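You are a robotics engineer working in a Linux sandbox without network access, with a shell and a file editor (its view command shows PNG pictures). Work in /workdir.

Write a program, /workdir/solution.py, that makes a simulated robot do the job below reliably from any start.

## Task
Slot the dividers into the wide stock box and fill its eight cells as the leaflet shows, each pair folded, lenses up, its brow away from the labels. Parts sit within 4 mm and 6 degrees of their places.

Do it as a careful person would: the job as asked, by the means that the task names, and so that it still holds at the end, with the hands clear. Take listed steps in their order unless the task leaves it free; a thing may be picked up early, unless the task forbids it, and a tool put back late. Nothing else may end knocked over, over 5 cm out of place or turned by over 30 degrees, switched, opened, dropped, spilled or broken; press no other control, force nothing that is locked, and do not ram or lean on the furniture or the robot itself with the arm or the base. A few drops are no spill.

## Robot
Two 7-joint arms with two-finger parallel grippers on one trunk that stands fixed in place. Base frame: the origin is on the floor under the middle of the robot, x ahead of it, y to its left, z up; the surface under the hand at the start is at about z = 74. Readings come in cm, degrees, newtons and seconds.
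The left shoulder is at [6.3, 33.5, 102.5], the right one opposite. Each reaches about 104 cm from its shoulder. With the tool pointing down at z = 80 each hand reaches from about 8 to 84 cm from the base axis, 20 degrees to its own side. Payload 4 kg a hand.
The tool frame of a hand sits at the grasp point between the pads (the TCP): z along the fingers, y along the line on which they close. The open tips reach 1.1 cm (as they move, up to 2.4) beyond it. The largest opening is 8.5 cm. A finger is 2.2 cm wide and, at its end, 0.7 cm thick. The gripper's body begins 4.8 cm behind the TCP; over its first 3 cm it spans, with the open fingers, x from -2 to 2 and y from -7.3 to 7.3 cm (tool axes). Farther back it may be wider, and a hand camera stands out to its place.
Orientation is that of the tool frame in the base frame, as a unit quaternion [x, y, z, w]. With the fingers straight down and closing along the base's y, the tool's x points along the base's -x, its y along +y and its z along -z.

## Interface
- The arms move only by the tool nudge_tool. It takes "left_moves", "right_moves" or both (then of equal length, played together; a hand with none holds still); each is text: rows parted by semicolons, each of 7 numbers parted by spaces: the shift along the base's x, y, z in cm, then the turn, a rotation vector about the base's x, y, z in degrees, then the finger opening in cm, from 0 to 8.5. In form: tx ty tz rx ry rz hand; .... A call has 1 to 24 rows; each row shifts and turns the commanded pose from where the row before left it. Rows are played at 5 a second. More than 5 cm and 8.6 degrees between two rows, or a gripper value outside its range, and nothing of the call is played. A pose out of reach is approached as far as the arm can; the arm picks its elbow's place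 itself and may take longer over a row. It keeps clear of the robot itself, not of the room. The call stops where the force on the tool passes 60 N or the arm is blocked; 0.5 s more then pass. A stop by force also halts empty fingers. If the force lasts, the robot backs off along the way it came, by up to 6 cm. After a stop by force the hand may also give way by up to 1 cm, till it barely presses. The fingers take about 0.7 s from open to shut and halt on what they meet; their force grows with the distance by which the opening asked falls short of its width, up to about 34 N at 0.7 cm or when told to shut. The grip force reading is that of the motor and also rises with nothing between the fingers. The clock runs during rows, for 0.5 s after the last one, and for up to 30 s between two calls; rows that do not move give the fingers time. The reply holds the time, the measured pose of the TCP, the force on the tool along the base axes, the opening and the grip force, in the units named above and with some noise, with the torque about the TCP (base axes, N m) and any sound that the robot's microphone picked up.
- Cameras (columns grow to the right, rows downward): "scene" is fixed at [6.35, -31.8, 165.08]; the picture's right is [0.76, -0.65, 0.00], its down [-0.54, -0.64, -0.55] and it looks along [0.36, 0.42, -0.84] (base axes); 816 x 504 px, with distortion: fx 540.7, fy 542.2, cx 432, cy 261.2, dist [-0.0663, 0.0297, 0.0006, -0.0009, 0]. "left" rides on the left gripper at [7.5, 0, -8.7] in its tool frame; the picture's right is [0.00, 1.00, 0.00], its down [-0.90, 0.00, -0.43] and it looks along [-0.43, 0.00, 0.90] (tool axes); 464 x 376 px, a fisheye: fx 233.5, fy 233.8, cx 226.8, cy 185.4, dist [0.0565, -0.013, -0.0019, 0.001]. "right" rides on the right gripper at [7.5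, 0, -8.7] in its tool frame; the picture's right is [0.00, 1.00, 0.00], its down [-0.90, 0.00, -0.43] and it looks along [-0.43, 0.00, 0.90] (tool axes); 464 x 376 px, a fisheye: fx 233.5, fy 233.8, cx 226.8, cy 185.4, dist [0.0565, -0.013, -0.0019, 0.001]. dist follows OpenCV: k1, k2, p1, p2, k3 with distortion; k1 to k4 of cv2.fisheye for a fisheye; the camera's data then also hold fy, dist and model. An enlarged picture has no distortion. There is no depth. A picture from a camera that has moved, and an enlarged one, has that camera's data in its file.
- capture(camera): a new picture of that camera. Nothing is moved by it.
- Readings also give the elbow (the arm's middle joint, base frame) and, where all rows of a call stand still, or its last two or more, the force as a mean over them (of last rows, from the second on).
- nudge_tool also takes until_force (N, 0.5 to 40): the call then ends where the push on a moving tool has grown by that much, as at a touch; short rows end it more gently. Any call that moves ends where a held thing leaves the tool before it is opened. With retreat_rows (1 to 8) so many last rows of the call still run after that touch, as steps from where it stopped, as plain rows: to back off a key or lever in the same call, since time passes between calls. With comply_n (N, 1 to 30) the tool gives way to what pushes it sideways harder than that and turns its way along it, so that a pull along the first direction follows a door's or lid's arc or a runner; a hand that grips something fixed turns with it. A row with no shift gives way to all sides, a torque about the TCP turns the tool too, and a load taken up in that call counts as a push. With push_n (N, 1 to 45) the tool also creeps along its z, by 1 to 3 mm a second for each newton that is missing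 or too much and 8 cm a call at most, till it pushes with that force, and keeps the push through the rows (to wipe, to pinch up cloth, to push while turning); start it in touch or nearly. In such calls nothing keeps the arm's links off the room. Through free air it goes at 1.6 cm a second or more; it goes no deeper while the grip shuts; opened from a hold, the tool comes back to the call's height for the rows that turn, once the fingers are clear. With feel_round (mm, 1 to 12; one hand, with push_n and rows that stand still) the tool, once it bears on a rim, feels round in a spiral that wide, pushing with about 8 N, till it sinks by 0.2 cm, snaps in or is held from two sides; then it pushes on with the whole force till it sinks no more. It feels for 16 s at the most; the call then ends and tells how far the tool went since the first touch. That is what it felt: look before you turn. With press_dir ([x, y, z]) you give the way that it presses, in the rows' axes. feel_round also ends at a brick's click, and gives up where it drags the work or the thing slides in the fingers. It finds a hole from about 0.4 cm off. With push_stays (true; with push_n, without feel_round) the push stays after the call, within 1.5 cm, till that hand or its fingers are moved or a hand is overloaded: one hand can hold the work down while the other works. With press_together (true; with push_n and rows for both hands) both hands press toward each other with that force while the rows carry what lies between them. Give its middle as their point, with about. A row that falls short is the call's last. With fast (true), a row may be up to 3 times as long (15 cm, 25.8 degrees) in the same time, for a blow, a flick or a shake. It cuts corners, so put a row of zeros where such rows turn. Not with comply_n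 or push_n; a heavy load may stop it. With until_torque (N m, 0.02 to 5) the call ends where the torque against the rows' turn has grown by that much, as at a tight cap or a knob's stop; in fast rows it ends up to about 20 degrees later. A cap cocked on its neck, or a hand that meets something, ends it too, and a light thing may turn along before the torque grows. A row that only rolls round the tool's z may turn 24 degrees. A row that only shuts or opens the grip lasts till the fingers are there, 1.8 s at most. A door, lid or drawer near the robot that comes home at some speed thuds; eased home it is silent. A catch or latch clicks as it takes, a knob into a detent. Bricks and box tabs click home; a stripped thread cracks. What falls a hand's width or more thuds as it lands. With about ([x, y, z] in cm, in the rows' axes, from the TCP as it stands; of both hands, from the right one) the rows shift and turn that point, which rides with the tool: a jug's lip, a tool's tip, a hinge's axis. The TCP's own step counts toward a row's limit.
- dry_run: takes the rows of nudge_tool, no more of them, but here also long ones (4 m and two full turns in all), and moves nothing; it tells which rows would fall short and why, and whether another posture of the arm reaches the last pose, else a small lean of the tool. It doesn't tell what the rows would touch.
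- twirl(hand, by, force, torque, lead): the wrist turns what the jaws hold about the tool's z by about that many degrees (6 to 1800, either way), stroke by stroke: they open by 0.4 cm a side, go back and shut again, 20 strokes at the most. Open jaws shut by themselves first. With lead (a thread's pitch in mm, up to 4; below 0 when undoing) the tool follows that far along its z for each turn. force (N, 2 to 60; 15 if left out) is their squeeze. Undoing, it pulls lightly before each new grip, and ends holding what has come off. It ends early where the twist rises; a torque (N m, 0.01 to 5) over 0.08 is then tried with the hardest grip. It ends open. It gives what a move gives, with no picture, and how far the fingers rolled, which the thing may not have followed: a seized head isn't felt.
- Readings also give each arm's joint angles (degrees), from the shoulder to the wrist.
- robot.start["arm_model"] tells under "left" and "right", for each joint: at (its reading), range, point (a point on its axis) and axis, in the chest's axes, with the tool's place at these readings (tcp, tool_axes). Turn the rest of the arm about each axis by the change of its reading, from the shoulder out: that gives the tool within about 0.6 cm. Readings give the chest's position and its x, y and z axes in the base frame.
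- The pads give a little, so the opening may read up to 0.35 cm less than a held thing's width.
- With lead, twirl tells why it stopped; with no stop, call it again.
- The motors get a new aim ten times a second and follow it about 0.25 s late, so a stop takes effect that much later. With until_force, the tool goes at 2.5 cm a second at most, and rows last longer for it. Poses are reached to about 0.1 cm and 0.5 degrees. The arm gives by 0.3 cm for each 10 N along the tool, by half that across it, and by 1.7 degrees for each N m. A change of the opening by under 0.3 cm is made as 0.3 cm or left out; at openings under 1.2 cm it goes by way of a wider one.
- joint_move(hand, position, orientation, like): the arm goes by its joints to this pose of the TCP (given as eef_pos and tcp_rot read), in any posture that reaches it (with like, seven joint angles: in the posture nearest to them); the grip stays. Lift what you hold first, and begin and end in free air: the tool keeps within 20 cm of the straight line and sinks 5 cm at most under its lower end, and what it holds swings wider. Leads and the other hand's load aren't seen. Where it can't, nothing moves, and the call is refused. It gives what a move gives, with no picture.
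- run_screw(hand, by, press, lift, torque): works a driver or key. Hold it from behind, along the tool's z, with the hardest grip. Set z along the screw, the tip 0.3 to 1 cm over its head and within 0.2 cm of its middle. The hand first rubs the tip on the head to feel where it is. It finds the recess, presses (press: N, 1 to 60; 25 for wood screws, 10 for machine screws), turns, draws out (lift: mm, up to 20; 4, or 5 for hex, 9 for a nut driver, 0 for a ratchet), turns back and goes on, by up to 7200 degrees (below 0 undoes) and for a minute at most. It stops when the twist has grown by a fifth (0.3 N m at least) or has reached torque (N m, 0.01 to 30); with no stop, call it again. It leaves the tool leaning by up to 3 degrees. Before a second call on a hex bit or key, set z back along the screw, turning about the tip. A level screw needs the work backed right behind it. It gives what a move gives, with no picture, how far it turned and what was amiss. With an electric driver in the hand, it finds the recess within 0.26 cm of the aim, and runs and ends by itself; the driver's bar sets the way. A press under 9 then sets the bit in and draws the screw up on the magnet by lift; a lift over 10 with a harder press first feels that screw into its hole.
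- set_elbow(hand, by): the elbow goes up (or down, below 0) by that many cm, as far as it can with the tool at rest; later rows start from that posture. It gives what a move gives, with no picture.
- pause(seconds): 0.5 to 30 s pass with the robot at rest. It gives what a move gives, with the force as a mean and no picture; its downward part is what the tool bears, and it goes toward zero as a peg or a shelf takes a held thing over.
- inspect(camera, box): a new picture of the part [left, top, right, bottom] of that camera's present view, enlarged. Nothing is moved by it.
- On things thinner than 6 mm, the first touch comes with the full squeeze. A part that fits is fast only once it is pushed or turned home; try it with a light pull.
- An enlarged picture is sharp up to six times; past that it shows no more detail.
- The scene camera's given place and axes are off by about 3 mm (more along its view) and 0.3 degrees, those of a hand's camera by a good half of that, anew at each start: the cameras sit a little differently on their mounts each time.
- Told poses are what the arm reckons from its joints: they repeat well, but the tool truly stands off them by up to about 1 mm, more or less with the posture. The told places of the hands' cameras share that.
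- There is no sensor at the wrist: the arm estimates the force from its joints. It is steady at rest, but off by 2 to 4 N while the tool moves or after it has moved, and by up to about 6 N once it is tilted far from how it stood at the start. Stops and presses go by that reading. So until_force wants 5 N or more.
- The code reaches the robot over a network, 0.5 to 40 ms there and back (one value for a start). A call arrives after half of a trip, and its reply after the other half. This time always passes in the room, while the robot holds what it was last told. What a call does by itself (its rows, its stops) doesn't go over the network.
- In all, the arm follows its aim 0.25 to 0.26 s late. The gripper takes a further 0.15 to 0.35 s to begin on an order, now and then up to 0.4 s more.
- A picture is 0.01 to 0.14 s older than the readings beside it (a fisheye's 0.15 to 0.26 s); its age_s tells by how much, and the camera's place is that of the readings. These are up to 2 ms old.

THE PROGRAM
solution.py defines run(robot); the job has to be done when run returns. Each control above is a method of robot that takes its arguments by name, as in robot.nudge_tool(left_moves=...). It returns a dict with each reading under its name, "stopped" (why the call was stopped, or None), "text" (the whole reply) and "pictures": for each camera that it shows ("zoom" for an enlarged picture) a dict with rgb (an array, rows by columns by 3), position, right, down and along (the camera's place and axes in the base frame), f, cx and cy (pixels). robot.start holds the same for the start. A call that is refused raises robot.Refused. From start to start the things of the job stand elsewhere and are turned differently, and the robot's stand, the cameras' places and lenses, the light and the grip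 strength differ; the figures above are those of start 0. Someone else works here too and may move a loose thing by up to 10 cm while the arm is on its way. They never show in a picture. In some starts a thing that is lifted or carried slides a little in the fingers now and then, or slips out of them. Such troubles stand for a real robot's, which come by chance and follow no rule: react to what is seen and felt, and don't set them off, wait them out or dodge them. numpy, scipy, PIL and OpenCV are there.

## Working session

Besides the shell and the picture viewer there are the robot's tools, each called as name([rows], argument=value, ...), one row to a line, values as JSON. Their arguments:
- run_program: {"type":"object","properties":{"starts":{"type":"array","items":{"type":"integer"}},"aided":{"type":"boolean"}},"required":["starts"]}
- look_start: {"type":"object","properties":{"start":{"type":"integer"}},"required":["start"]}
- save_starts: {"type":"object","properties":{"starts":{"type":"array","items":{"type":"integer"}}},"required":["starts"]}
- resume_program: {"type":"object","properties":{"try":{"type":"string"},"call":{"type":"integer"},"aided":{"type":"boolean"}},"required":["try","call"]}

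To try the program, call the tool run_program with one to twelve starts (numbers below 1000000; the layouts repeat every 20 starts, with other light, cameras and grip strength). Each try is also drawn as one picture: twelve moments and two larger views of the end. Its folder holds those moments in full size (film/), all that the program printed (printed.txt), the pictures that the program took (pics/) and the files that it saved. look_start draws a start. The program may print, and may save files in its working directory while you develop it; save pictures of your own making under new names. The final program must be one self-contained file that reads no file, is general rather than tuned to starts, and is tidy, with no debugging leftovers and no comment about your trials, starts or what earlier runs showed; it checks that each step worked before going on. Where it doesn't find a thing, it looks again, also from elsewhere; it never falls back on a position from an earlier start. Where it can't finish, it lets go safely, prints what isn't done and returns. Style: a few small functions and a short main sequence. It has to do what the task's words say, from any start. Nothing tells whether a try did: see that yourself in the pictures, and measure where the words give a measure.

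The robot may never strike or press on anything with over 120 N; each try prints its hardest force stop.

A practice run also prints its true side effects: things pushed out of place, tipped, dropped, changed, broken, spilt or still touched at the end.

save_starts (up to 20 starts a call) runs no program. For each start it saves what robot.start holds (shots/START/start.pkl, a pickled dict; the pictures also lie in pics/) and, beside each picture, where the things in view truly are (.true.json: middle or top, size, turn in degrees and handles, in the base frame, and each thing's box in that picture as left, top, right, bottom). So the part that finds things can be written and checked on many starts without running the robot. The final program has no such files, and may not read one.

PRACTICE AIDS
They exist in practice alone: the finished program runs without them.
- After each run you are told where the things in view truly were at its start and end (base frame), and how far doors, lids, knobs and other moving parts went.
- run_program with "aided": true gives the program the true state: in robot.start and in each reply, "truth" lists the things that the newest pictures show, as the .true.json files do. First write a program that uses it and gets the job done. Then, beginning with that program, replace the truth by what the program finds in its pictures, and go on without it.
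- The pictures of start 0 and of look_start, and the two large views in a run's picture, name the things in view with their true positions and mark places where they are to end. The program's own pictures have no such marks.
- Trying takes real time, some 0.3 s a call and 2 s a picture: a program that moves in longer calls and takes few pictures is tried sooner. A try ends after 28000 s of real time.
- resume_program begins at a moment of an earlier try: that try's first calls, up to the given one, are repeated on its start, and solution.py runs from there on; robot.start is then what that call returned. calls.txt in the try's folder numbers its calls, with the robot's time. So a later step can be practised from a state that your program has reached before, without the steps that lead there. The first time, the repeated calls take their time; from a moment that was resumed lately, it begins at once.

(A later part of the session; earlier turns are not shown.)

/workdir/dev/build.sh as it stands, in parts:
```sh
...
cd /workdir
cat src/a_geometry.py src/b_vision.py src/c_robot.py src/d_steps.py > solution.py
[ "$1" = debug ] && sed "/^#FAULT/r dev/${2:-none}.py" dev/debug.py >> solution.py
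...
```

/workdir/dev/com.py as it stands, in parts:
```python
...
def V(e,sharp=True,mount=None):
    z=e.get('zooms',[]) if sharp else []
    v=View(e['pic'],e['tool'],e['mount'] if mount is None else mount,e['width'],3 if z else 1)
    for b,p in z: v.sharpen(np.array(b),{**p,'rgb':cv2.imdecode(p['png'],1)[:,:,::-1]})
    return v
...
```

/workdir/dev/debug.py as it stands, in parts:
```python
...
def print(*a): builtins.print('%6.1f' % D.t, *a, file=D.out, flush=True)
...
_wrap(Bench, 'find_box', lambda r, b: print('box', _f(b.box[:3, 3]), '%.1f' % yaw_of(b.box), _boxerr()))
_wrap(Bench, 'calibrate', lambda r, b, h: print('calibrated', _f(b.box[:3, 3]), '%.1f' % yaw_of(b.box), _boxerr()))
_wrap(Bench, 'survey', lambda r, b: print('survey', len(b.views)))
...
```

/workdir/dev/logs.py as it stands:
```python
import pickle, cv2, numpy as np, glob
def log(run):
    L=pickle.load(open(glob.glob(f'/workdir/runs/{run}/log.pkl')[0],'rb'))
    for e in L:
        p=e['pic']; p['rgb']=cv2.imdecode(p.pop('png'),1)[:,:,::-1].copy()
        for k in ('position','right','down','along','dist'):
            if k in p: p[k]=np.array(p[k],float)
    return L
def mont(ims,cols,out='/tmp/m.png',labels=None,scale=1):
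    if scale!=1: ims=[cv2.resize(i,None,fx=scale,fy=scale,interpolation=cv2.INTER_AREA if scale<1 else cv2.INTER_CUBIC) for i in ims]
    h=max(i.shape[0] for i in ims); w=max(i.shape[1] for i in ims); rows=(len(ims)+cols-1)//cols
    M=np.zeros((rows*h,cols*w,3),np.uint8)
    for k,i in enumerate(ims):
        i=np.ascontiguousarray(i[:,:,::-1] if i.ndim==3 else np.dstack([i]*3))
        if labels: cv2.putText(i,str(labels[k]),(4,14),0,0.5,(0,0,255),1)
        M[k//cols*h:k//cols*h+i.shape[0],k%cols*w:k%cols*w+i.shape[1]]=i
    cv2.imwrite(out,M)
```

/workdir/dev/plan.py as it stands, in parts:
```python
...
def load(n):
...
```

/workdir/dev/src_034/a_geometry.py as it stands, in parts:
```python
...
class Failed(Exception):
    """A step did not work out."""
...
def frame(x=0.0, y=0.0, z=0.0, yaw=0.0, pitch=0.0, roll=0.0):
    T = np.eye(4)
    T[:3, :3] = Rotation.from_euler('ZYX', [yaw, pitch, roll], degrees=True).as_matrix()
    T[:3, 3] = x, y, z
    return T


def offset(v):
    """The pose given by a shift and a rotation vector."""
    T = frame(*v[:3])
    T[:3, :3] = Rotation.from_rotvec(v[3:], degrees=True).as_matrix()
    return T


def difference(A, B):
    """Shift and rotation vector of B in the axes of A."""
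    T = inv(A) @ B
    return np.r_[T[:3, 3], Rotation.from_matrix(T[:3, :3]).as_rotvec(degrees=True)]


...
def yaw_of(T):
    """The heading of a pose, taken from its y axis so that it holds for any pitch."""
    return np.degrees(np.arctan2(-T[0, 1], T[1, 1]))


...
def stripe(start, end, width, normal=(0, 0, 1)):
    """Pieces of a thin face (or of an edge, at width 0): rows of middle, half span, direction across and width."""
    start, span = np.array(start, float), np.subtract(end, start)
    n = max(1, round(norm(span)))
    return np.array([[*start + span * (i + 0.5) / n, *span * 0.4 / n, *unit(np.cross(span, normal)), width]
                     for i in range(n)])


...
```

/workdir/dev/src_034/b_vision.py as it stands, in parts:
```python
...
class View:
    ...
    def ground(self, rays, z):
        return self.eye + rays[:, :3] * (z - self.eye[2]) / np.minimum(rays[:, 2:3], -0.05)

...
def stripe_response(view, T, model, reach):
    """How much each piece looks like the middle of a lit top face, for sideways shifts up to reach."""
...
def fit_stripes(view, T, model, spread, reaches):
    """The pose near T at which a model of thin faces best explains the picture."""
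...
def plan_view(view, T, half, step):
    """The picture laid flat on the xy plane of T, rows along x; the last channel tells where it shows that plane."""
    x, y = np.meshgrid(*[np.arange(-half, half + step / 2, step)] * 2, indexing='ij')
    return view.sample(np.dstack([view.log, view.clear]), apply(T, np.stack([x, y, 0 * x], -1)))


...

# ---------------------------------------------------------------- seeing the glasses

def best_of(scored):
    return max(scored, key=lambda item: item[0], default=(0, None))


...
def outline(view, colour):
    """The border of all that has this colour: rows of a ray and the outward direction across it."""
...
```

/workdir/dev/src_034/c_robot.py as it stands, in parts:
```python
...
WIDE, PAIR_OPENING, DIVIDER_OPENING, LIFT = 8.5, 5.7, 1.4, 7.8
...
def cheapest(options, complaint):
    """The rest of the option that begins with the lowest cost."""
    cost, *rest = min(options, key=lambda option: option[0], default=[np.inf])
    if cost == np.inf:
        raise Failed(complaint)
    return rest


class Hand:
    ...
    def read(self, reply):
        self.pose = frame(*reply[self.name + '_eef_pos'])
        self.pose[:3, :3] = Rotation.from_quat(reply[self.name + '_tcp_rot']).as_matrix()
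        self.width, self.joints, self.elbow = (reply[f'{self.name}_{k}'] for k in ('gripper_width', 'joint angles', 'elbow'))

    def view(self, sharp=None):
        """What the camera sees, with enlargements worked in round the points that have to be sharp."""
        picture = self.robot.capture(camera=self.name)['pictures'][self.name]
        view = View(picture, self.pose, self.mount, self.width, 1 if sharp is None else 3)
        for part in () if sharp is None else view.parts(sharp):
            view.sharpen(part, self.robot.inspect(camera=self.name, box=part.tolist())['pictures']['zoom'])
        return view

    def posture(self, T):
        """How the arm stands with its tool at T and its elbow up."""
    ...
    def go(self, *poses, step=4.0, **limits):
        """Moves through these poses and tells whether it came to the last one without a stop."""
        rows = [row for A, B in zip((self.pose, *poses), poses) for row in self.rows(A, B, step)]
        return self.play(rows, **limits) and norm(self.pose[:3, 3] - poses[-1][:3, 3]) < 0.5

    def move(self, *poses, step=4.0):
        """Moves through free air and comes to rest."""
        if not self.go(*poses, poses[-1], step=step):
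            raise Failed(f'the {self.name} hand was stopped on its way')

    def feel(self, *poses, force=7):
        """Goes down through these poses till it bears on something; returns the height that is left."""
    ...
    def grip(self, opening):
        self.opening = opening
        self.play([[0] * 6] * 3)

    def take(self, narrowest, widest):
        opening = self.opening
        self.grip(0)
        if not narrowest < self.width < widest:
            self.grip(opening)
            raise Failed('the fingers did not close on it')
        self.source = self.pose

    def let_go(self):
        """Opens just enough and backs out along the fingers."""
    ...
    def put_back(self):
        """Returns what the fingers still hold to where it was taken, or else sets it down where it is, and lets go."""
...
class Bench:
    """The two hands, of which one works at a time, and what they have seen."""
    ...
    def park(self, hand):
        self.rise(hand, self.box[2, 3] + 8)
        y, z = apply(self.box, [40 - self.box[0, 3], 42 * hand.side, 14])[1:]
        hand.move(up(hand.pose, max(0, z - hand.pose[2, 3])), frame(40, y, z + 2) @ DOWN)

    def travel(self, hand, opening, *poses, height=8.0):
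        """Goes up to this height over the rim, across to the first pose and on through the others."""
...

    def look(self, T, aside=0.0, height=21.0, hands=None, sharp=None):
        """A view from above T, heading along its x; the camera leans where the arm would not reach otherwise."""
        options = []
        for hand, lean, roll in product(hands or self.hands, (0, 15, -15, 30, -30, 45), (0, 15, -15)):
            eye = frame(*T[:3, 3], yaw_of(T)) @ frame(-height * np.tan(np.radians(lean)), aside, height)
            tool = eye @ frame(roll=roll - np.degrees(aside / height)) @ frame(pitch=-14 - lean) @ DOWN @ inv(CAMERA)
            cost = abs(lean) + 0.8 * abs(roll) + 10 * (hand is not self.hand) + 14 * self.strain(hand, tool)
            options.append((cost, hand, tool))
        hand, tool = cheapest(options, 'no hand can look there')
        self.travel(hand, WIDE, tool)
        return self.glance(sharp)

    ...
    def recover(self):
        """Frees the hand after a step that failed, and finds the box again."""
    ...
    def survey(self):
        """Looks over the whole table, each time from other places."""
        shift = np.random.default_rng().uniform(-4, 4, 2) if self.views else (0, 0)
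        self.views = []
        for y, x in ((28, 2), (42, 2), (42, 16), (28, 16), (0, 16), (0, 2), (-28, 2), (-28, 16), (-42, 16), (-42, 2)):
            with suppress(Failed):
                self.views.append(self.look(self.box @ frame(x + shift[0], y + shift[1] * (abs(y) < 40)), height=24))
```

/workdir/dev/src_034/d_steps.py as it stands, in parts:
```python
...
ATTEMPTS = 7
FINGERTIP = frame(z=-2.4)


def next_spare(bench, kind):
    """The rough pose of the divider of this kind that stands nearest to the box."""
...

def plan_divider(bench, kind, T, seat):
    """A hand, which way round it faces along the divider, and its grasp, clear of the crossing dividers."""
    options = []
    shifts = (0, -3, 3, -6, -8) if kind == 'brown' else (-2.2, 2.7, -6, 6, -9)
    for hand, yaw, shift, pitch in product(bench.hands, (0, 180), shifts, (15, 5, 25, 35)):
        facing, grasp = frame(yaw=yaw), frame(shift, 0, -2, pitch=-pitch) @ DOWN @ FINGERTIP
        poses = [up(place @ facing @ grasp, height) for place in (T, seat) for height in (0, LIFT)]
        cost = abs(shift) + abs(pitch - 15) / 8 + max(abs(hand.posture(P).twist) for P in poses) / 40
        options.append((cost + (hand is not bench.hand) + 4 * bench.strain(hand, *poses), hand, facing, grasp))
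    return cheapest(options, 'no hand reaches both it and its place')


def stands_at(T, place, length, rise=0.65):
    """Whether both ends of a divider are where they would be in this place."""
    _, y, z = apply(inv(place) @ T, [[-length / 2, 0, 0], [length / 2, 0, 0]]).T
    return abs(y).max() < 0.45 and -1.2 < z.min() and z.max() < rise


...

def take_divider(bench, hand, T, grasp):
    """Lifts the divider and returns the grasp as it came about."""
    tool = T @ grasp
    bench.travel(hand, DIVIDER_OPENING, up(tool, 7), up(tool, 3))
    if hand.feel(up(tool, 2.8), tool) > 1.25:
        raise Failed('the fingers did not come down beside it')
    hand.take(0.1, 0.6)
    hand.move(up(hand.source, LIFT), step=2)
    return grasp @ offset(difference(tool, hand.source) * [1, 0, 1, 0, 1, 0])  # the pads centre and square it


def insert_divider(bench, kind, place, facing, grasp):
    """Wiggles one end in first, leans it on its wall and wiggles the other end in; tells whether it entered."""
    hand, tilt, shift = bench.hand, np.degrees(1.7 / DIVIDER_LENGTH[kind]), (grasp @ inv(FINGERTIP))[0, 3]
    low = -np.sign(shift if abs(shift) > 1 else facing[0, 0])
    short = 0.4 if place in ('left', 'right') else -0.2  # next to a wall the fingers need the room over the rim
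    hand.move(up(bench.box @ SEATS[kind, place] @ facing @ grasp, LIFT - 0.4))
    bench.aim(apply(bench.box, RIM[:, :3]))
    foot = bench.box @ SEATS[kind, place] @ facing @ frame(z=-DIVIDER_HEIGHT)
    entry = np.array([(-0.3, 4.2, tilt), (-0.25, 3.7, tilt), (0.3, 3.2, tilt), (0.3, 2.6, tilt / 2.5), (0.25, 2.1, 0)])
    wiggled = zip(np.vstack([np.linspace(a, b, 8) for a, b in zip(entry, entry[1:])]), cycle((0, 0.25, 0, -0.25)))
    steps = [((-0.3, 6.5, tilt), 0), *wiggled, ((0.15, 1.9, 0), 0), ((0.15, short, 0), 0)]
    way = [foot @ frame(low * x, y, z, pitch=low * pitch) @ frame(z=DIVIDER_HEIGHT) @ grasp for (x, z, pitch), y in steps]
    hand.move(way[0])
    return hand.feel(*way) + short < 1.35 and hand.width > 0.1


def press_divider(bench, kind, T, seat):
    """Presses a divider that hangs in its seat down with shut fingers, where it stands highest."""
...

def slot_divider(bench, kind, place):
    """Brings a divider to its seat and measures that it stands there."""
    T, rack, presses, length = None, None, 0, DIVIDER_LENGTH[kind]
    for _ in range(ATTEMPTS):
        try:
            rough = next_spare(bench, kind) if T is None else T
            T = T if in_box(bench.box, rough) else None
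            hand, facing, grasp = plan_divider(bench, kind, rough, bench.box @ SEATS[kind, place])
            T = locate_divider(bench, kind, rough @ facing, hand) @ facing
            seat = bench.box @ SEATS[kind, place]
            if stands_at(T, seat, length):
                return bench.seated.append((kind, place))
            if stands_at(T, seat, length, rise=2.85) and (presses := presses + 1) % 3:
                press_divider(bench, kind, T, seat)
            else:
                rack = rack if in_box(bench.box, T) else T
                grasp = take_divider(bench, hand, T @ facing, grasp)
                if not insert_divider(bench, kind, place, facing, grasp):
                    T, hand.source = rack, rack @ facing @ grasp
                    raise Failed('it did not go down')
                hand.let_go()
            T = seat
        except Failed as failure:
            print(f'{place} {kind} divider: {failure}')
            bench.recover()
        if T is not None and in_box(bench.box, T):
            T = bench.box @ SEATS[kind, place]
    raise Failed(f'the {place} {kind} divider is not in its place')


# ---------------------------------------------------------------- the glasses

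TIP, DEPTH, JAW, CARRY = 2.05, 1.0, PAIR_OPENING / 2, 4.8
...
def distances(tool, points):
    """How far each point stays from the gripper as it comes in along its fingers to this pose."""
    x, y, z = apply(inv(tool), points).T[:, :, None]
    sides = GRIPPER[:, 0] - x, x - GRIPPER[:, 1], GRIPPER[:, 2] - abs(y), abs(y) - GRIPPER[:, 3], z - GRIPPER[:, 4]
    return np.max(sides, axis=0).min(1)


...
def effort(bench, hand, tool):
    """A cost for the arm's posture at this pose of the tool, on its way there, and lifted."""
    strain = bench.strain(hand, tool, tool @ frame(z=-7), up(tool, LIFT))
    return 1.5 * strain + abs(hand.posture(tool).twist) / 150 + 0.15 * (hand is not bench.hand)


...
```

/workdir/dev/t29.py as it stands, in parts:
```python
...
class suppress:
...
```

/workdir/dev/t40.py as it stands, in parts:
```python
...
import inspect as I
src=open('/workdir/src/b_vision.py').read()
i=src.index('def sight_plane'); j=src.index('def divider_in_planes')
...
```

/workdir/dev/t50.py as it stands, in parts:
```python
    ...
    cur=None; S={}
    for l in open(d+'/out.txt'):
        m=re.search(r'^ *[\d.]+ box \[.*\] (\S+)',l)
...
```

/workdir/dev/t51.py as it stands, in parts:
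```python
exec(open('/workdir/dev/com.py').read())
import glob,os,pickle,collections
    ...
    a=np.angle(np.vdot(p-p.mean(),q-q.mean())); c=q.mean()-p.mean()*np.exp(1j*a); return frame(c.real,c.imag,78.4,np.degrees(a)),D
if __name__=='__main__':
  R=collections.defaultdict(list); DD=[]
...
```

View /tmp/m.png

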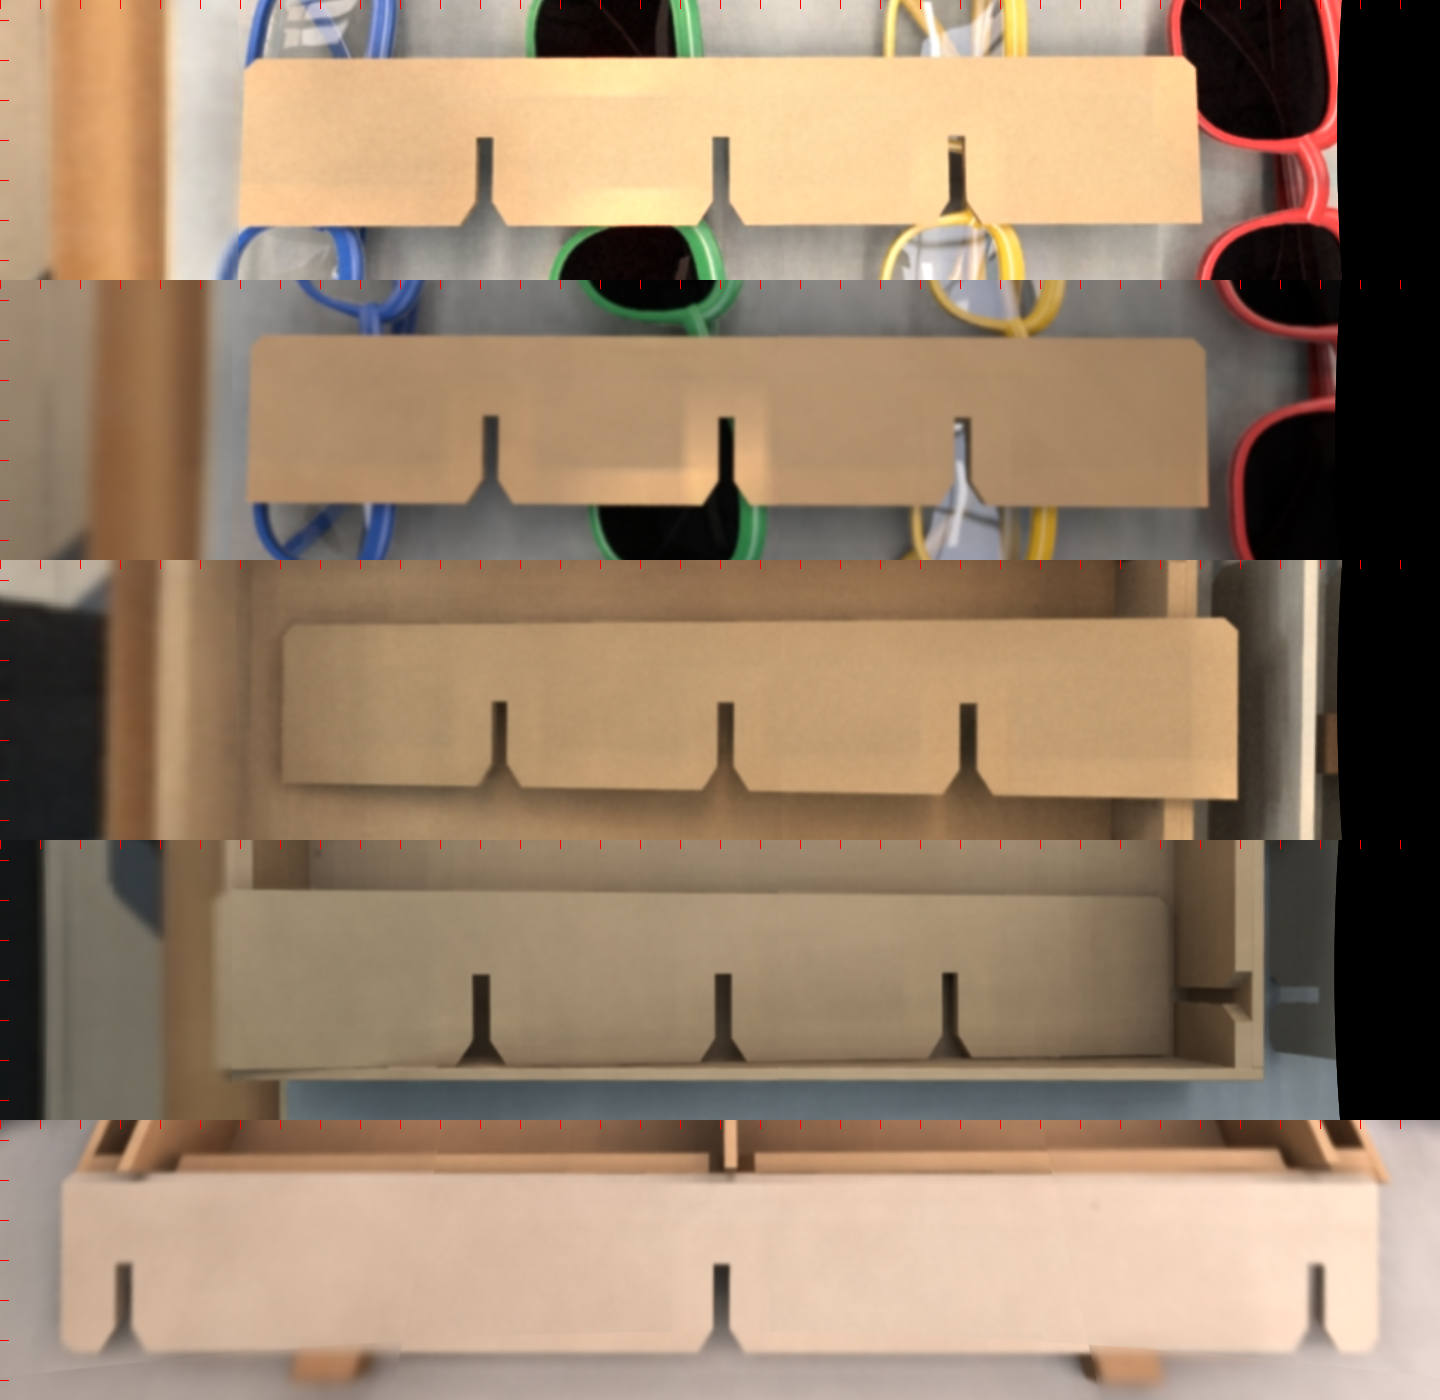

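```bash
cd /workdir; cat > dev/lying.py <<'E'
def face_outline(kind):
    """The corners of a divider's face, about its middle and with y toward its top edge."""
    half, (pitch, side) = DIVIDER_LENGTH[kind] / 2, (5.9, 1) if kind == 'brown' else (14.9, -1)
    slot = [(-0.58, 2.1), (-0.21, 1.5), (-0.21, -0.07), (0.21, -0.07), (0.21, 1.5), (0.58, 2.1)]
    corners = [(half, -2.1), (-half, -2.1), (-half, 2.1), *((x + i * pitch, y) for i in (-1, 0, 1) for x, y in slot),
               (half, 2.1)]
    return np.array([(x, y * side, 0) for x, y in corners])


def fit_face(view, kind, T):
    corners = face_outline(kind)
    model = np.vstack([stripe(a, b, 0) for a, b in zip(corners, np.roll(corners, 1, 0))])
    T = fit_stripes(view, T, model, [1, 1, 1.5, 12, 8, 3], (0.9, 0.5, 0.25, 0.15))
    return np.mean(stripe_response(view, T, model, 0.1)[0].max(1) > 0.04), T


def search_face(view, box, kind):
    half, step, found = 30, 0.15, []
    corners = face_outline(kind)[:, :2]
    middle = np.round((corners.max(0) + 0.4) / step).astype(int)
    lines = cv2.polylines(np.zeros(2 * middle + 1, np.float32), [np.int32(corners / step + middle + 0.5)[:, ::-1]], True, 1)
    lines = cv2.GaussianBlur(lines, (0, 0), 1.5)
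    for z, yaw, flip in product((-3, -1.2, 0.8), (-6, -3, 0, 3, 6), (0, 180)):
        around = frame(*view.eye[:2], box[2, 3] + z, yaw_of(box @ SEATS[kind, 'middle']) + yaw + flip)
        plan = plan_view(view, around, half, step)
        edges = np.tanh(norm(np.gradient(plan[..., :3], axis=(0, 1)), axis=(0, 3)) / 0.06) * plan[..., 3]
        match = cv2.matchTemplate(edges, lines, cv2.TM_CCOEFF_NORMED)
        x, y = (np.unravel_index(match.argmax(), match.shape) + middle) * step - half
        found.append((match.max(), around @ frame(x, y)))
    return best_of(found)
E
cat > dev/t60.py <<'E'
exec(open('/workdir/dev/com.py').read()); exec(open('/workdir/dev/lying.py').read())
import time
def rep(r,i,e,kind,sharp=False):
    v=V(e,sharp); t0=time.time()
    s,T=search_face(v,e['box'],kind); t1=time.time(); q,F=fit_face(v,kind,T)
    ly=[t for t in e['truth'] if t['name']==kind+' divider' and t['tilt']>20]
    err=''
    if ly:
        t=min(ly,key=lambda t:norm(np.array(t['centre'])-F[:3,3])); err='err %s tilt %d/%d off %s'%(F[:3,3]-[0,0,.15]-t['centre'],np.degrees(np.arccos(F[1,1]*0+F[2,1])),t['tilt'],(t['centre']-v.eye)[:2].round(0))
    print(r[4:],i,e['tag'],kind,'match %.2f fit %.2f'%(s,q),(inv(e['box'])@F)[:3,3].round(1),'yaw %.0f pitch %.0f'%(yaw_of(inv(e['box'])@F),np.degrees(np.arcsin(F[2,0]))),err,'%.1fs'%(t1-t0))
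if __name__=='__main__':
  for r in ('034_start164','034_start165','034_start166','034_start167','034_start169','034_start172'):
    for i,e in enumerate(log(r)):
        if e['tag'] in('path','over') and any(t['tilt']>20 for t in e['truth'] if 'divider' in t['name']): rep(r,i,e,e['kind'])
E
python dev/t60.py
```

```text
start164 22 path brown match 0.72 fit 0.93 [  2.5 -31.6  -1.5] yaw 1 pitch 0 err [-0.02  0.06  0.05] tilt 80/80 off [ 3. -8.] 0.8s
start164 23 path brown match 0.87 fit 1.00 [  2.6 -31.7  -1.4] yaw 0 pitch 0 err [ 0.03 -0.01  0.09] tilt 81/80 off [-0.  4.] 0.8s
start164 24 over brown match 0.86 fit 1.00 [  2.5 -31.6  -1.5] yaw 0 pitch -0 err [0.02 0.03 0.01] tilt 81/80 off [0. 0.] 0.8s
start165 22 path brown match 0.77 fit 0.96 [  1.7 -27.7  -0.9] yaw -1 pitch -0 err [0.29 0.09 0.04] tilt 90/87 off [ 0. -7.] 0.8s
start165 23 path brown match 0.80 fit 0.99 [  1.6 -27.8  -0.8] yaw -1 pitch -1 err [ 0.21 -0.06  0.1 ] tilt 82/87 off [-0.  5.] 0.8s
start165 24 over brown match 0.81 fit 1.00 [  1.7 -27.7  -0.6] yaw -1 pitch -1 err [0.24 0.05 0.31] tilt 88/87 off [-0. -0.] 0.9s
start166 37 path white match 0.99 fit 0.00 [27.2 -0.1 -3. ] yaw -87 pitch 0 err [13.44 -0.38 -2.29] tilt 90/49 off [9. 0.] 0.8s
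start166 38 path white match 0.99 fit 0.00 [41.3 -9.8 -3. ] yaw -87 pitch 0 err [ 27.32 -10.11  -2.19] tilt 90/49 off [-3.  0.] 0.8s
start166 39 over white match 1.00 fit 0.00 [36.2 -7.9 -1.2] yaw -84 pitch 0 err [22.26 -8.14 -0.39] tilt 90/49 off [0. 0.] 0.8s
start167 18 path brown match 0.62 fit 0.92 [  1.3 -10.6  -1. ] yaw -1 pitch 9 err [0.04 0.21 0.05] tilt 92/90 off [  0. -11.] 0.8s
start167 19 path brown match 0.70 fit 0.99 [  1.2 -10.7  -1.1] yaw -1 pitch 9 err [0.09 0.13 0.11] tilt 89/90 off [-0.  1.] 0.8s
start167 20 over brown match 0.68 fit 1.00 [  1.2 -10.6  -1. ] yaw -1 pitch 9 err [0.15 0.21 0.15] tilt 90/90 off [-0. -0.] 0.8s
start167 25 path brown match 0.68 fit 0.92 [  2.4 -33.3  -1.7] yaw 0 pitch -0 err [0.14 0.22 0.23] tilt 79/79 off [  0. -11.] 0.8s
start167 26 path brown match 0.80 fit 1.00 [  2.4 -33.5  -1.8] yaw 1 pitch 0 err [0.19 0.02 0.15] tilt 80/79 off [-0.  1.] 0.8s
start167 27 over brown match 0.79 fit 1.00 [  2.3 -33.5  -1.8] yaw 1 pitch 0 err [0.09 0.06 0.14] tilt 79/79 off [-0. -0.] 0.8s
start169 18 path brown match 0.66 fit 1.00 [ 0.7  4.1 -1.1] yaw -1 pitch 8 err [ 0.08  0.08 -0.02] tilt 91/90 off [ 0. -7.] 0.8s
start169 19 path brown match 0.71 fit 0.99 [ 0.6  4.1 -1.2] yaw -1 pitch 8 err [ 0.06  0.04 -0.08] tilt 88/90 off [-0.  5.] 0.8s
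start169 20 over brown match 0.67 fit 1.00 [ 0.6  4.2 -1. ] yaw -1 pitch 7 err [0.04 0.12 0.06] tilt 93/90 off [-0.  0.] 0.8s
start169 25 path brown match 0.77 fit 0.93 [  2.7 -27.8  -1. ] yaw -0 pitch -0 err [0.04 0.07 0.04] tilt 86/85 off [ 1. -8.] 0.8s
start169 26 path brown match 0.85 fit 1.00 [  2.7 -27.9  -1.1] yaw -0 pitch -0 err [-0.03 -0.02  0.02] tilt 86/85 off [1. 3.] 0.8s
start169 27 over brown match 0.85 fit 1.00 [  2.7 -27.9  -1. ] yaw -0 pitch -0 err [0.04 0.04 0.07] tilt 87/85 off [-0.  0.] 0.8s
start172 18 path brown match 0.58 fit 1.00 [-0.4 14.4 -1.1] yaw -0 pitch -8 err [ 0.05 -0.01  0.05] tilt 90/90 off [-1. -0.] 0.8s
start172 19 path brown match 0.50 fit 0.84 [-0.5 14.3 -1.1] yaw -0 pitch -7 err [-0.03 -0.16  0.06] tilt 90/90 off [-1. 12.] 0.8s
start172 20 over brown match 0.63 fit 0.96 [-0.4 14.5 -1.1] yaw 0 pitch -8 err [ 0.11 -0.08  0.15] tilt 92/90 off [-0.  0.] 0.8s
start172 25 path brown match 0.76 fit 0.89 [  1.6 -20.6  -0.9] yaw -1 pitch -0 err [0.11 0.12 0.07] tilt 94/93 off [ 0. -9.] 0.8s
start172 26 path brown match 0.85 fit 1.00 [  1.6 -20.7  -0.9] yaw -1 pitch -1 err [0.08 0.05 0.02] tilt 89/93 off [-7.  3.] 0.8s
start172 27 over brown match 0.83 fit 1.00 [  1.5 -20.7  -1. ] yaw -1 pitch -0 err [ 0.03  0.01 -0.03] tilt 92/93 off [-0. -0.] 0.8s
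```

```bash
cd /workdir; sed -i 's/match = cv2.matchTemplate(edges, lines, cv2.TM_CCOEFF_NORMED)/match = cv2.matchTemplate(edges, lines, cv2.TM_CCOEFF) \/ lines.sum()/' dev/lying.py; cat > dev/t61.py <<'E'
__name__='x'; exec(open('/workdir/dev/t60.py').read())
for r in ('034_start166','034_start167','034_start172'):
    for i,e in enumerate(log(r)):
        if e['tag'] in('path',) and any(t['tilt']>20 for t in e['truth'] if 'divider' in t['name']): rep(r,i,e,e['kind'])
for r in ('033_start140','033_start143','034_start162'):
    n=0
    for i,e in enumerate(log(r)):
        if e['tag'] in('recover','survey') and e['t']>70 and n<(11 if '140' in r else 1): n+=1; rep(r,i,e,'brown')
L=log('029_start121')
for i,e in enumerate(L):
    if e['tag']=='survey' and i<16: rep('029_start121',i,e,'white')
E
python dev/t61.py | cut -c1-150
```

```text
start166 37 path white match 0.19 fit 0.73 [17.9  6.8 -2.5] yaw 90 pitch -8 err [ 4.14  6.55 -1.83] tilt 111/49 off [9. 0.] 0.8s
start166 38 path white match 0.35 fit 0.85 [13.8  0.1 -1.5] yaw 90 pitch -0 err [-0.13 -0.06 -0.66] tilt 109/49 off [-3.  0.] 0.8s
start167 18 path brown match 0.28 fit 0.92 [  1.3 -10.6  -1. ] yaw -1 pitch 9 err [0.04 0.21 0.05] tilt 92/90 off [  0. -11.] 0.8s
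start167 19 path brown match 0.29 fit 0.99 [  1.2 -10.7  -1.1] yaw -1 pitch 9 err [0.09 0.13 0.11] tilt 89/90 off [-0.  1.] 0.8s
start167 25 path brown match 0.30 fit 0.92 [  2.4 -33.3  -1.7] yaw 0 pitch -0 err [0.14 0.22 0.23] tilt 79/79 off [  0. -11.] 0.8s
start167 26 path brown match 0.34 fit 1.00 [  2.4 -33.5  -1.8] yaw 1 pitch 0 err [0.19 0.02 0.15] tilt 80/79 off [-0.  1.] 0.8s
start172 18 path brown match 0.25 fit 1.00 [-0.4 14.4 -1.1] yaw -0 pitch -8 err [ 0.05 -0.01  0.05] tilt 90/90 off [-1. -0.] 0.8s
start172 19 path brown match 0.22 fit 0.84 [-0.5 14.3 -1.1] yaw -0 pitch -7 err [-0.03 -0.16  0.06] tilt 90/90 off [-1. 12.] 0.8s
start172 25 path brown match 0.35 fit 0.89 [  1.6 -20.6  -0.9] yaw -1 pitch -0 err [0.11 0.12 0.07] tilt 94/93 off [ 0. -9.] 0.8s
start172 26 path brown match 0.40 fit 1.00 [  1.6 -20.7  -0.9] yaw -1 pitch -1 err [0.08 0.05 0.02] tilt 89/93 off [-7.  3.] 0.8s
start140 18 recover brown match 0.32 fit 0.96 [ 0.6  0.9 -1. ] yaw -1 pitch 8 err [0.01 0.1  0.03] tilt 90/90 off [0. 1.] 0.8s
start140 25 recover brown match 0.33 fit 0.97 [ 0.5  1.  -1. ] yaw -0 pitch 8 err [-0.    0.12  0.02] tilt 90/90 off [0. 1.] 0.8s
start140 34 recover brown match 0.33 fit 0.97 [ 0.5  1.1 -1.1] yaw -1 pitch 9 err [0.07 0.02 0.08] tilt 89/90 off [0. 1.] 0.8s
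start140 38 recover brown match 0.32 fit 1.00 [ 0.9  1.2 -1. ] yaw -1 pitch 8 err [-0.08  0.11  0.17] tilt 90/90 off [1. 1.] 0.8s
start140 42 recover brown match 0.30 fit 1.00 [ 0.9  1.3 -1. ] yaw -2 pitch 9 err [0.08 0.02 0.15] tilt 89/90 off [1. 1.] 0.8s
start140 45 recover brown match 0.30 fit 0.95 [ 1.3  1.2 -1. ] yaw -2 pitch 9 err [-0.    0.12  0.16] tilt 89/90 off [1. 1.] 0.8s
start140 49 recover brown match 0.30 fit 0.95 [ 1.4  1.4 -1. ] yaw -2 pitch 9 err [ 0.11 -0.02  0.13] tilt 89/90 off [1. 1.] 0.8s
start140 53 recover brown match 0.30 fit 0.95 [ 1.4  1.4 -1.1] yaw -2 pitch 9 err [-0.03 -0.04  0.07] tilt 89/90 off [1. 1.] 0.7s
start140 57 recover brown match 0.31 fit 0.96 [ 2.   1.5 -1. ] yaw -2 pitch 9 err [ 0.14 -0.06  0.04] tilt 88/90 off [2. 1.] 0.7s
start143 18 recover brown match 0.29 fit 0.97 [ 0.6  1.7 -1. ] yaw 0 pitch 8 err [ 0.   -0.    0.02] tilt 90/90 off [1. 2.] 0.8s
start162 18 recover brown match 0.29 fit 1.00 [ 0.6  3.8 -1. ] yaw -1 pitch 8 err [-0.11 -0.02  0.03] tilt 87/90 off [1. 4.] 0.8s
start121 6 survey white match 0.14 fit 0.63 [ 3.3 34.9  1.6] yaw 92 pitch 4  0.8s
start121 7 survey white match 0.15 fit 0.49 [-3.1 37.4  0.7] yaw 90 pitch -1  0.8s
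start121 8 survey white match 0.13 fit 0.18 [35.  43.9 -3.2] yaw -96 pitch 5  0.8s
start121 9 survey white match 0.15 fit 0.71 [23.4 14.7 -2.2] yaw -90 pitch -5  0.8s
start121 10 survey white match 0.19 fit 0.64 [22.9 -8.3  0.4] yaw 91 pitch 2  0.8s
start121 11 survey white match 0.16 fit 0.34 [19.2  5.6  0.8] yaw -97 pitch -2  0.8s
start121 12 survey white match 0.15 fit 0.51 [ 12.1 -29.5  -3. ] yaw -95 pitch -3  0.8s
start121 13 survey white match 0.20 fit 0.60 [ 20.2 -30.7  -3.9] yaw -92 pitch 3  0.8s
start121 14 survey white match 0.19 fit 0.60 [ 20.2 -30.8  -4.1] yaw -95 pitch 7  0.9s
start121 15 survey white match 0.16 fit 0.50 [ 12.6 -31.   -3.6] yaw 91 pitch 4  0.8s
```

```bash
cd /workdir; python - <<'E'
import re
p='src/b_vision.py'; s=open(p).read()
new='''def face_corners(kind):
    """The outline of a divider's face with its three slots, about its middle and with y toward its top edge."""
    half, (pitch, side) = DIVIDER_LENGTH[kind] / 2, (5.9, 1) if kind == 'brown' else (14.9, -1)
    slot = (-0.58, 2.1), (-0.21, 1.5), (-0.21, -0.07), (0.21, -0.07), (0.21, 1.5), (0.58, 2.1)
    slots = [(x + i * pitch, y) for i in (-1, 0, 1) for x, y in slot]
    return np.array([(x, y * side, 0) for x, y in ((half, -2.1), (-half, -2.1), (-half, 2.1), *slots, (half, 2.1))])


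def fit_face(view, kind, T):
    """The share of its outline that is confirmed, and the pose of the upper face of a divider that lies near T."""
    corners = face_corners(kind)
    model = np.vstack([stripe(a, b, 0) for a, b in zip(corners, np.roll(corners, 1, 0))])
    T = fit_stripes(view, T, model, [1, 1, 1.5, 12, 8, 3], (0.9, 0.5, 0.25, 0.15))
    return np.mean(stripe_response(view, T, model, 0.1)[0].max(1) > 0.04), T


def search_face(view, box, kind):
    """Like fit_face, for the place in the view whose edges are most like that outline."""
    half, step, corners, found = 30, 0.15, face_corners(kind)[:, :2], []
    middle = np.round((corners.max(0) + 0.4) / step).astype(int)
    lines = cv2.polylines(np.zeros(2 * middle + 1, np.float32), [np.int32(corners / step + middle + 0.5)[:, ::-1]], True, 1)
    for z, yaw, flip in product((-3, -1.2, 0.8), range(-6, 7, 3), (0, 180)):
        around = frame(*view.eye[:2], box[2, 3] + z, yaw_of(box @ SEATS[kind, 'middle']) + yaw + flip)
        plan = plan_view(view, around, half, step)
        edges = np.tanh(norm(np.gradient(plan[..., :3], axis=(0, 1)), axis=(0, 3)) / 0.06) * plan[..., 3]
        match = cv2.matchTemplate(edges, cv2.GaussianBlur(lines, (0, 0), 1.5), cv2.TM_CCOEFF)
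        found.append((match.max(), around @ frame(*(np.unravel_index(match.argmax(), match.shape) + middle) * step - half)))
    return fit_face(view, kind, best_of(found)[1])


# ---------------------------------------------------------------- seeing the glasses
'''
s=s.replace('# ---------------------------------------------------------------- seeing the glasses\n',new)
open(p,'w').write(s)

p='src/d_steps.py'; s=open(p).read()
s=s.replace('''FINGERTIP = frame(z=-2.4)
''','''FINGERTIP, TOP_OF_FACE = frame(z=-2.4), frame(0, DIVIDER_HEIGHT / 2, -0.15, roll=-90)
# A divider's pose in its rack, the hand that fits it, which way round that faces along it, and its grasp.
Spare = namedtuple('Spare', 'kind rack hand facing grasp')
''')
a=s.index('def plan_divider'); b=s.index('def stands_at')
s=s[:a]+'''def plan_divider(bench, kind, T, seat):
    """How to bring the divider at T to its seat, with the fingers clear of the crossing dividers."""
    options = []
    shifts = (0, -3, 3, -6, -8) if kind == 'brown' else (-2.2, 2.7, -6, 6, -9)
    for hand, yaw, shift, pitch in product(bench.hands, (0, 180), shifts, (15, 5, 25, 35)):
        facing, grasp = frame(yaw=yaw), frame(shift, 0, -2, pitch=-pitch) @ DOWN @ FINGERTIP
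        poses = [up(place @ facing @ grasp, height) for place in (T, seat) for height in (0, LIFT)]
        cost = abs(shift) + abs(pitch - 15) / 8 + max(abs(hand.posture(P).twist) for P in poses) / 40
        options.append((cost + (hand is not bench.hand) + 4 * bench.strain(hand, *poses), hand, facing, grasp))
    hand, facing, grasp = cheapest(options, 'no hand reaches both it and its place')
    return Spare(kind, locate_divider(bench, kind, T @ facing, hand) @ facing, hand, facing, grasp)


'''+s[b:]
a=s.index('def take_divider'); b=s.index('def insert_divider')
s=s[:a]+'''def take_divider(bench, hand, T, grasp, size=0.3):
    """Lifts the divider where it is this thick and returns the grasp as it came about."""
    tool = T @ grasp
    bench.travel(hand, DIVIDER_OPENING + size - 0.3, up(tool, 7), up(tool, 3))
    if hand.feel(up(tool, 2.8), tool) > 1.25:
        raise Failed('the fingers did not come down beside it')
    hand.take(size / 3, size + 0.3)
    hand.move(up(hand.source, LIFT), step=2)
    return grasp @ offset(difference(tool, hand.source) * [1, 0, 1, 0, 1, 0])  # the pads centre and square it


'''+s[b:]
s=s.replace("    return hand.feel(*way) + short < 1.35 and hand.width > 0.1\n","    return hand.feel(*way) + short < (2.5 if kind == 'brown' else 1.35) and hand.width > 0.1\n")
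a=s.index('def slot_divider'); b=s.index('# ---------------------------------------------------------------- the glasses')
s=s[:a]+'''def find_fallen(bench, kind):
    """The pose of the upper face of a divider that lies flat, measured from straight above it, and that view."""
    bench.survey()
    for score, T in sorted((search_face(view, bench.box, kind) for view in bench.views), key=lambda f: -f[0])[:3]:
        if score > 0.7:
            view = bench.look(frame(*T[:3, 3], yaw_of(bench.box)), height=24)
            score, T = fit_face(view, kind, T)
            if score > 0.88:
                return T, view
    raise Failed('it is not to be seen')


def plan_handover(bench, spare, T, view):
    """A hand and its grasp by the edges of a fallen divider, where to hold it out, and the other hand's grasp."""
    options, pairs = [], view.ground(np.vstack([outline(view, colour) for colour in ROWS]), T[2, 3])
    for hand, shift, flip in product(bench.hands, (-9, -6, -3, 3, 6, 9), (0, 180)):
        edges = frame(shift, 0, -0.8, flip) @ DOWN @ frame(z=-TIP)
        cost = effort(bench, hand, T @ edges) + np.sum(distances(T @ edges, pairs) < 0.2) / 20 - shift * T[2, 0] / 2
        cost += np.random.default_rng().uniform(0, 1)
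        if hand is spare.hand:
            across = bench.box @ frame(0, 7 * hand.side, 0.3, yaw_of(inv(bench.box) @ T))
            options.append((cost + 20 + effort(bench, hand, across @ edges), hand, edges, across, None))
            continue
        for x, yaw, pitch, turn in product((0, 8), (0, 40, -40), (0, 20), (0, 180)):
            shown = bench.box @ frame(x, 0, 19, yaw, pitch) @ frame(yaw=90 + 90 * hand.side, roll=45)
            faces = TOP_OF_FACE @ frame(yaw=turn) @ spare.grasp
            if abs(faces[0, 3] - shift) > 5:
                strain = effort(bench, hand, shown @ edges) + effort(bench, spare.hand, shown @ faces)
                options.append((cost + strain, hand, edges, shown, faces))
    return cheapest(options, 'no hand can take it where it lies')


def rack_again(bench, spare):
    """One hand holds a fallen divider out for the other to put back; one out of its reach is laid on the box first."""
    T, view = find_fallen(bench, spare.kind)
    helper, edges, shown, faces = plan_handover(bench, spare, T, view)
    edges = take_divider(bench, helper, T, edges, DIVIDER_HEIGHT)
    if faces is None:
        helper.source = shown @ edges
    else:
        helper.move(up(helper.pose, 6), shown @ edges)
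        bench.hand_over(spare.hand, shown @ faces, spare.rack @ spare.facing @ spare.grasp)
    bench.hand.put_back()


def find_divider(bench, spare, seat, inserted):
    """The pose of a divider that has been handled: in its seat, in its rack, or back there after a fall."""
    for rough in (*((seat, spare.rack) if inserted else (spare.rack, seat)), None):
        if rough is None:
            rack_again(bench, spare)
        with suppress(Failed):
            rough = spare.rack if rough is None else rough
            return locate_divider(bench, spare.kind, rough @ spare.facing, spare.hand) @ spare.facing
    raise Failed('it is not back in its rack')


def slot_divider(bench, kind, place):
    """Brings a divider to its seat and measures that it stands there."""
    spare, inserted, presses, length = None, False, 0, DIVIDER_LENGTH[kind]
    for _ in range(ATTEMPTS):
        try:
            if spare is None:
                spare = plan_divider(bench, kind, next_spare(bench, kind), bench.box @ SEATS[kind, place])
                T = spare.rack
            else:
                T = find_divider(bench, spare, bench.box @ SEATS[kind, place], inserted)
            seat = bench.box @ SEATS[kind, place]
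            if stands_at(T, seat, length):
                return bench.seated.append((kind, place))
            if stands_at(T, seat, length, rise=2.85) and (presses := presses + 1) % 3:
                press_divider(bench, kind, T, seat)
                continue
            inserted = False
            grasp = take_divider(bench, spare.hand, T @ spare.facing, spare.grasp)
            if not (inserted := insert_divider(bench, kind, place, spare.facing, grasp)):
                spare.hand.source = spare.rack @ spare.facing @ grasp
                raise Failed('it did not go down')
            spare.hand.let_go()
        except Failed as failure:
            print(f'{place} {kind} divider: {failure}')
            bench.recover()
    raise Failed(f'the {place} {kind} divider is not in its place')


'''+s[b:]
open(p,'w').write(s)

p='src/c_robot.py'; s=open(p).read()
s=s.replace('''    def look(self, T, aside''','''    def hand_over(self, taker, tool, source):
        """The other hand takes the thin thing held out to it; whichever hand is left empty backs out and parks."""
        giver, taker.opening = self.hand, 3
        with suppress(Failed):
            taker.move(tool @ frame(z=-9), tool @ frame(z=-3))
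            taker.go(tool, step=0.8, until_force=7)
            taker.take(0.1, 0.6)
            self.hand, taker.source, giver.source = taker, source, None
        empty = giver if self.hand is taker else taker
        empty.grip(PAIR_OPENING)
        empty.move(empty.pose @ frame(z=-8))
        self.park(empty)

    def look(self, T, aside''')
open(p,'w').write(s)
E
cat > dev/t62.py <<'E'
exec(open('/workdir/dev/com.py').read())
import glob,pickle
class R:
    start=pickle.load(open(sorted(glob.glob('/workdir/shots/*/start.pkl'))[0],'rb'))
e=log('034_start167')[20]; view=V(e,False)
boxes={}
for d in sorted(glob.glob('/workdir/runs/02[89]_*')+glob.glob('/workdir/runs/03[34]_*')):
    for l in open(d+'/out.txt'):
        if 'calibrated' in l: w=l.replace('[',' ').replace(']',' ').split(); boxes[int(d.split('start')[1])%20]=frame(*map(float,w[2:6]))
print(len(boxes))
locate_divider=lambda b,k,T,h:T
for k,B in sorted(boxes.items()):
    b=Bench(R); b.box=B; out=[]
    for kind,rack,seat,spots in (('brown',frame(2.5,-38.5,0.7),'left',[frame(0.6,y,-1,f,-8 if f==0 else 8) for y in (10,2,-11,-30) for f in (0,180)]),('white',frame(15,0,0.7,90),'near',[frame(3,0,1.4,f) for f in (90,-90)])):
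        sp=plan_divider(b,kind,B@rack,B@SEATS[kind,seat])
        for S in spots:
            try:
                h,ed,sh,fa=plan_handover(b,sp,B@S,view)
                out.append('%s%+d:%.1f'%(h.name[0] if fa is not None else 'RELAY',ed[0,3],max(b.strain(h,B@S@ed,sh@ed),0 if fa is None else b.strain(sp.hand,sh@fa))))
            except Failed: out.append('NONE')
    print(k,B[:2,3].round(0),round(yaw_of(B)),' '.join(out))
E
time python dev/t62.py
```

```text
19
0 [46. 14.] 0 l-6:1.0 l-9:0.0 l+9:0.8 l-9:0.0 l+9:0.2 l-9:0.0 RELAY+9:0.0 RELAY-9:0.0 l-3:0.0 l-3:0.0
1 [51. -1.] 0 l+9:0.6 l-9:0.0 l+9:0.3 l-9:0.0 l+9:0.0 l-9:0.0 RELAY+9:0.0 RELAY-9:0.0 l+9:0.0 l-3:0.0
2 [36.  4.] 0 l+9:0.5 l-9:0.0 l+6:0.0 l-6:0.0 l+9:0.0 l-9:0.0 RELAY+9:0.0 RELAY-9:0.0 l+6:0.0 l+9:0.0
3 [36. -1.] 0 l+6:0.1 l-9:0.0 l+9:0.0 l-9:0.0 l+9:0.0 l-9:0.0 RELAY+9:0.1 RELAY-9:0.1 l+6:0.0 l+6:0.1
4 [44. -2.] 12 l+9:0.0 l-9:0.0 l+9:0.0 l-9:0.0 l+9:0.0 l-9:0.0 RELAY+6:0.0 RELAY-6:0.0 l-3:0.0 l-9:0.0
5 [50. -6.] 0 l+9:0.0 l-9:0.0 l+9:0.0 l-9:0.0 l+6:0.0 l-9:0.2 RELAY+9:0.0 RELAY-3:0.0 l-9:0.0 l-9:0.0
6 [46.  4.] 0 l+9:0.7 l-9:0.0 l+9:0.4 l-6:0.0 l+9:0.0 l-9:0.0 RELAY+9:0.0 RELAY-9:0.0 l-9:0.0 l-9:0.0
7 [46.  9.] 0 l+6:0.9 l-6:0.0 l+6:0.5 l-9:0.0 l+9:0.1 l-9:0.0 RELAY+3:0.0 RELAY-9:0.0 l-6:0.0 l-3:0.0
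8 [45.  9.] 0 l+9:1.0 l-6:0.0 l-9:0.3 l-9:0.0 l+6:0.0 l-9:0.0 RELAY+9:0.0 RELAY-6:0.0 l+9:0.0 l-3:0.0
9 [51. -1.] 0 l+9:0.3 l-9:0.0 l+6:0.2 l-6:0.0 l+6:0.0 l-6:0.0 RELAY+6:0.0 RELAY-3:0.0 l-6:0.0 l-9:0.0
10 [46. -1.] 0 l+9:0.2 l-6:0.0 l+9:0.2 l-9:0.0 l+9:0.0 l-9:0.0 RELAY+9:0.0 RELAY-6:0.0 l+9:0.0 l-3:0.0
11 [56. 14.] 0 l-6:0.0 l-3:0.0 l-3:0.0 l-3:0.0 l-6:0.1 l-3:0.0 RELAY-6:0.0 RELAY-9:0.3 r-9:0.0 r+9:0.0
12 [41.  4.] 0 l+6:0.5 l-9:0.0 l+6:0.1 l-9:0.0 l+9:0.0 l-9:0.0 RELAY+9:0.0 RELAY-9:0.0 l-9:0.0 l-3:0.0
14 [36.  4.] 0 l+9:0.5 l-9:0.0 l+9:0.1 l-9:0.0 l+6:0.0 l-9:0.0 RELAY+9:0.0 RELAY-9:0.0 l+3:0.0 l-9:0.0
15 [50. -7.] 12 l+9:0.0 l-6:0.0 l+6:0.0 l-6:0.0 l+6:0.0 l-6:0.0 RELAY+9:0.0 RELAY-9:0.0 l+9:0.0 l-6:0.0
16 [56.  4.] 0 l+9:0.6 l-6:0.0 l+6:0.5 l-9:0.0 l+9:0.1 l-9:0.0 RELAY+9:0.0 RELAY-3:0.0 l-6:0.0 l-3:0.0
17 [46. -1.] 0 l+6:0.4 l-9:0.0 l+9:0.2 l-9:0.0 l+6:0.0 l-9:0.0 RELAY+9:0.0 RELAY-9:0.0 l-6:0.0 l-6:0.0
18 [41.  9.] 0 l+6:0.8 l-9:0.0 l+6:0.4 l-9:0.0 l+9:0.0 l-6:0.0 RELAY+9:0.0 RELAY-9:0.0 l-9:0.0 l-6:0.0
19 [51.  9.] 0 l+9:0.1 l-6:0.0 l+6:0.6 l-9:0.0 l+9:0.2 l-9:0.0 RELAY+9:0.0 RELAY-9:0.0 l-6:0.0 l-9:0.0
real	0m22.105s
user	0m22.028s
sys	0m0.097s
```

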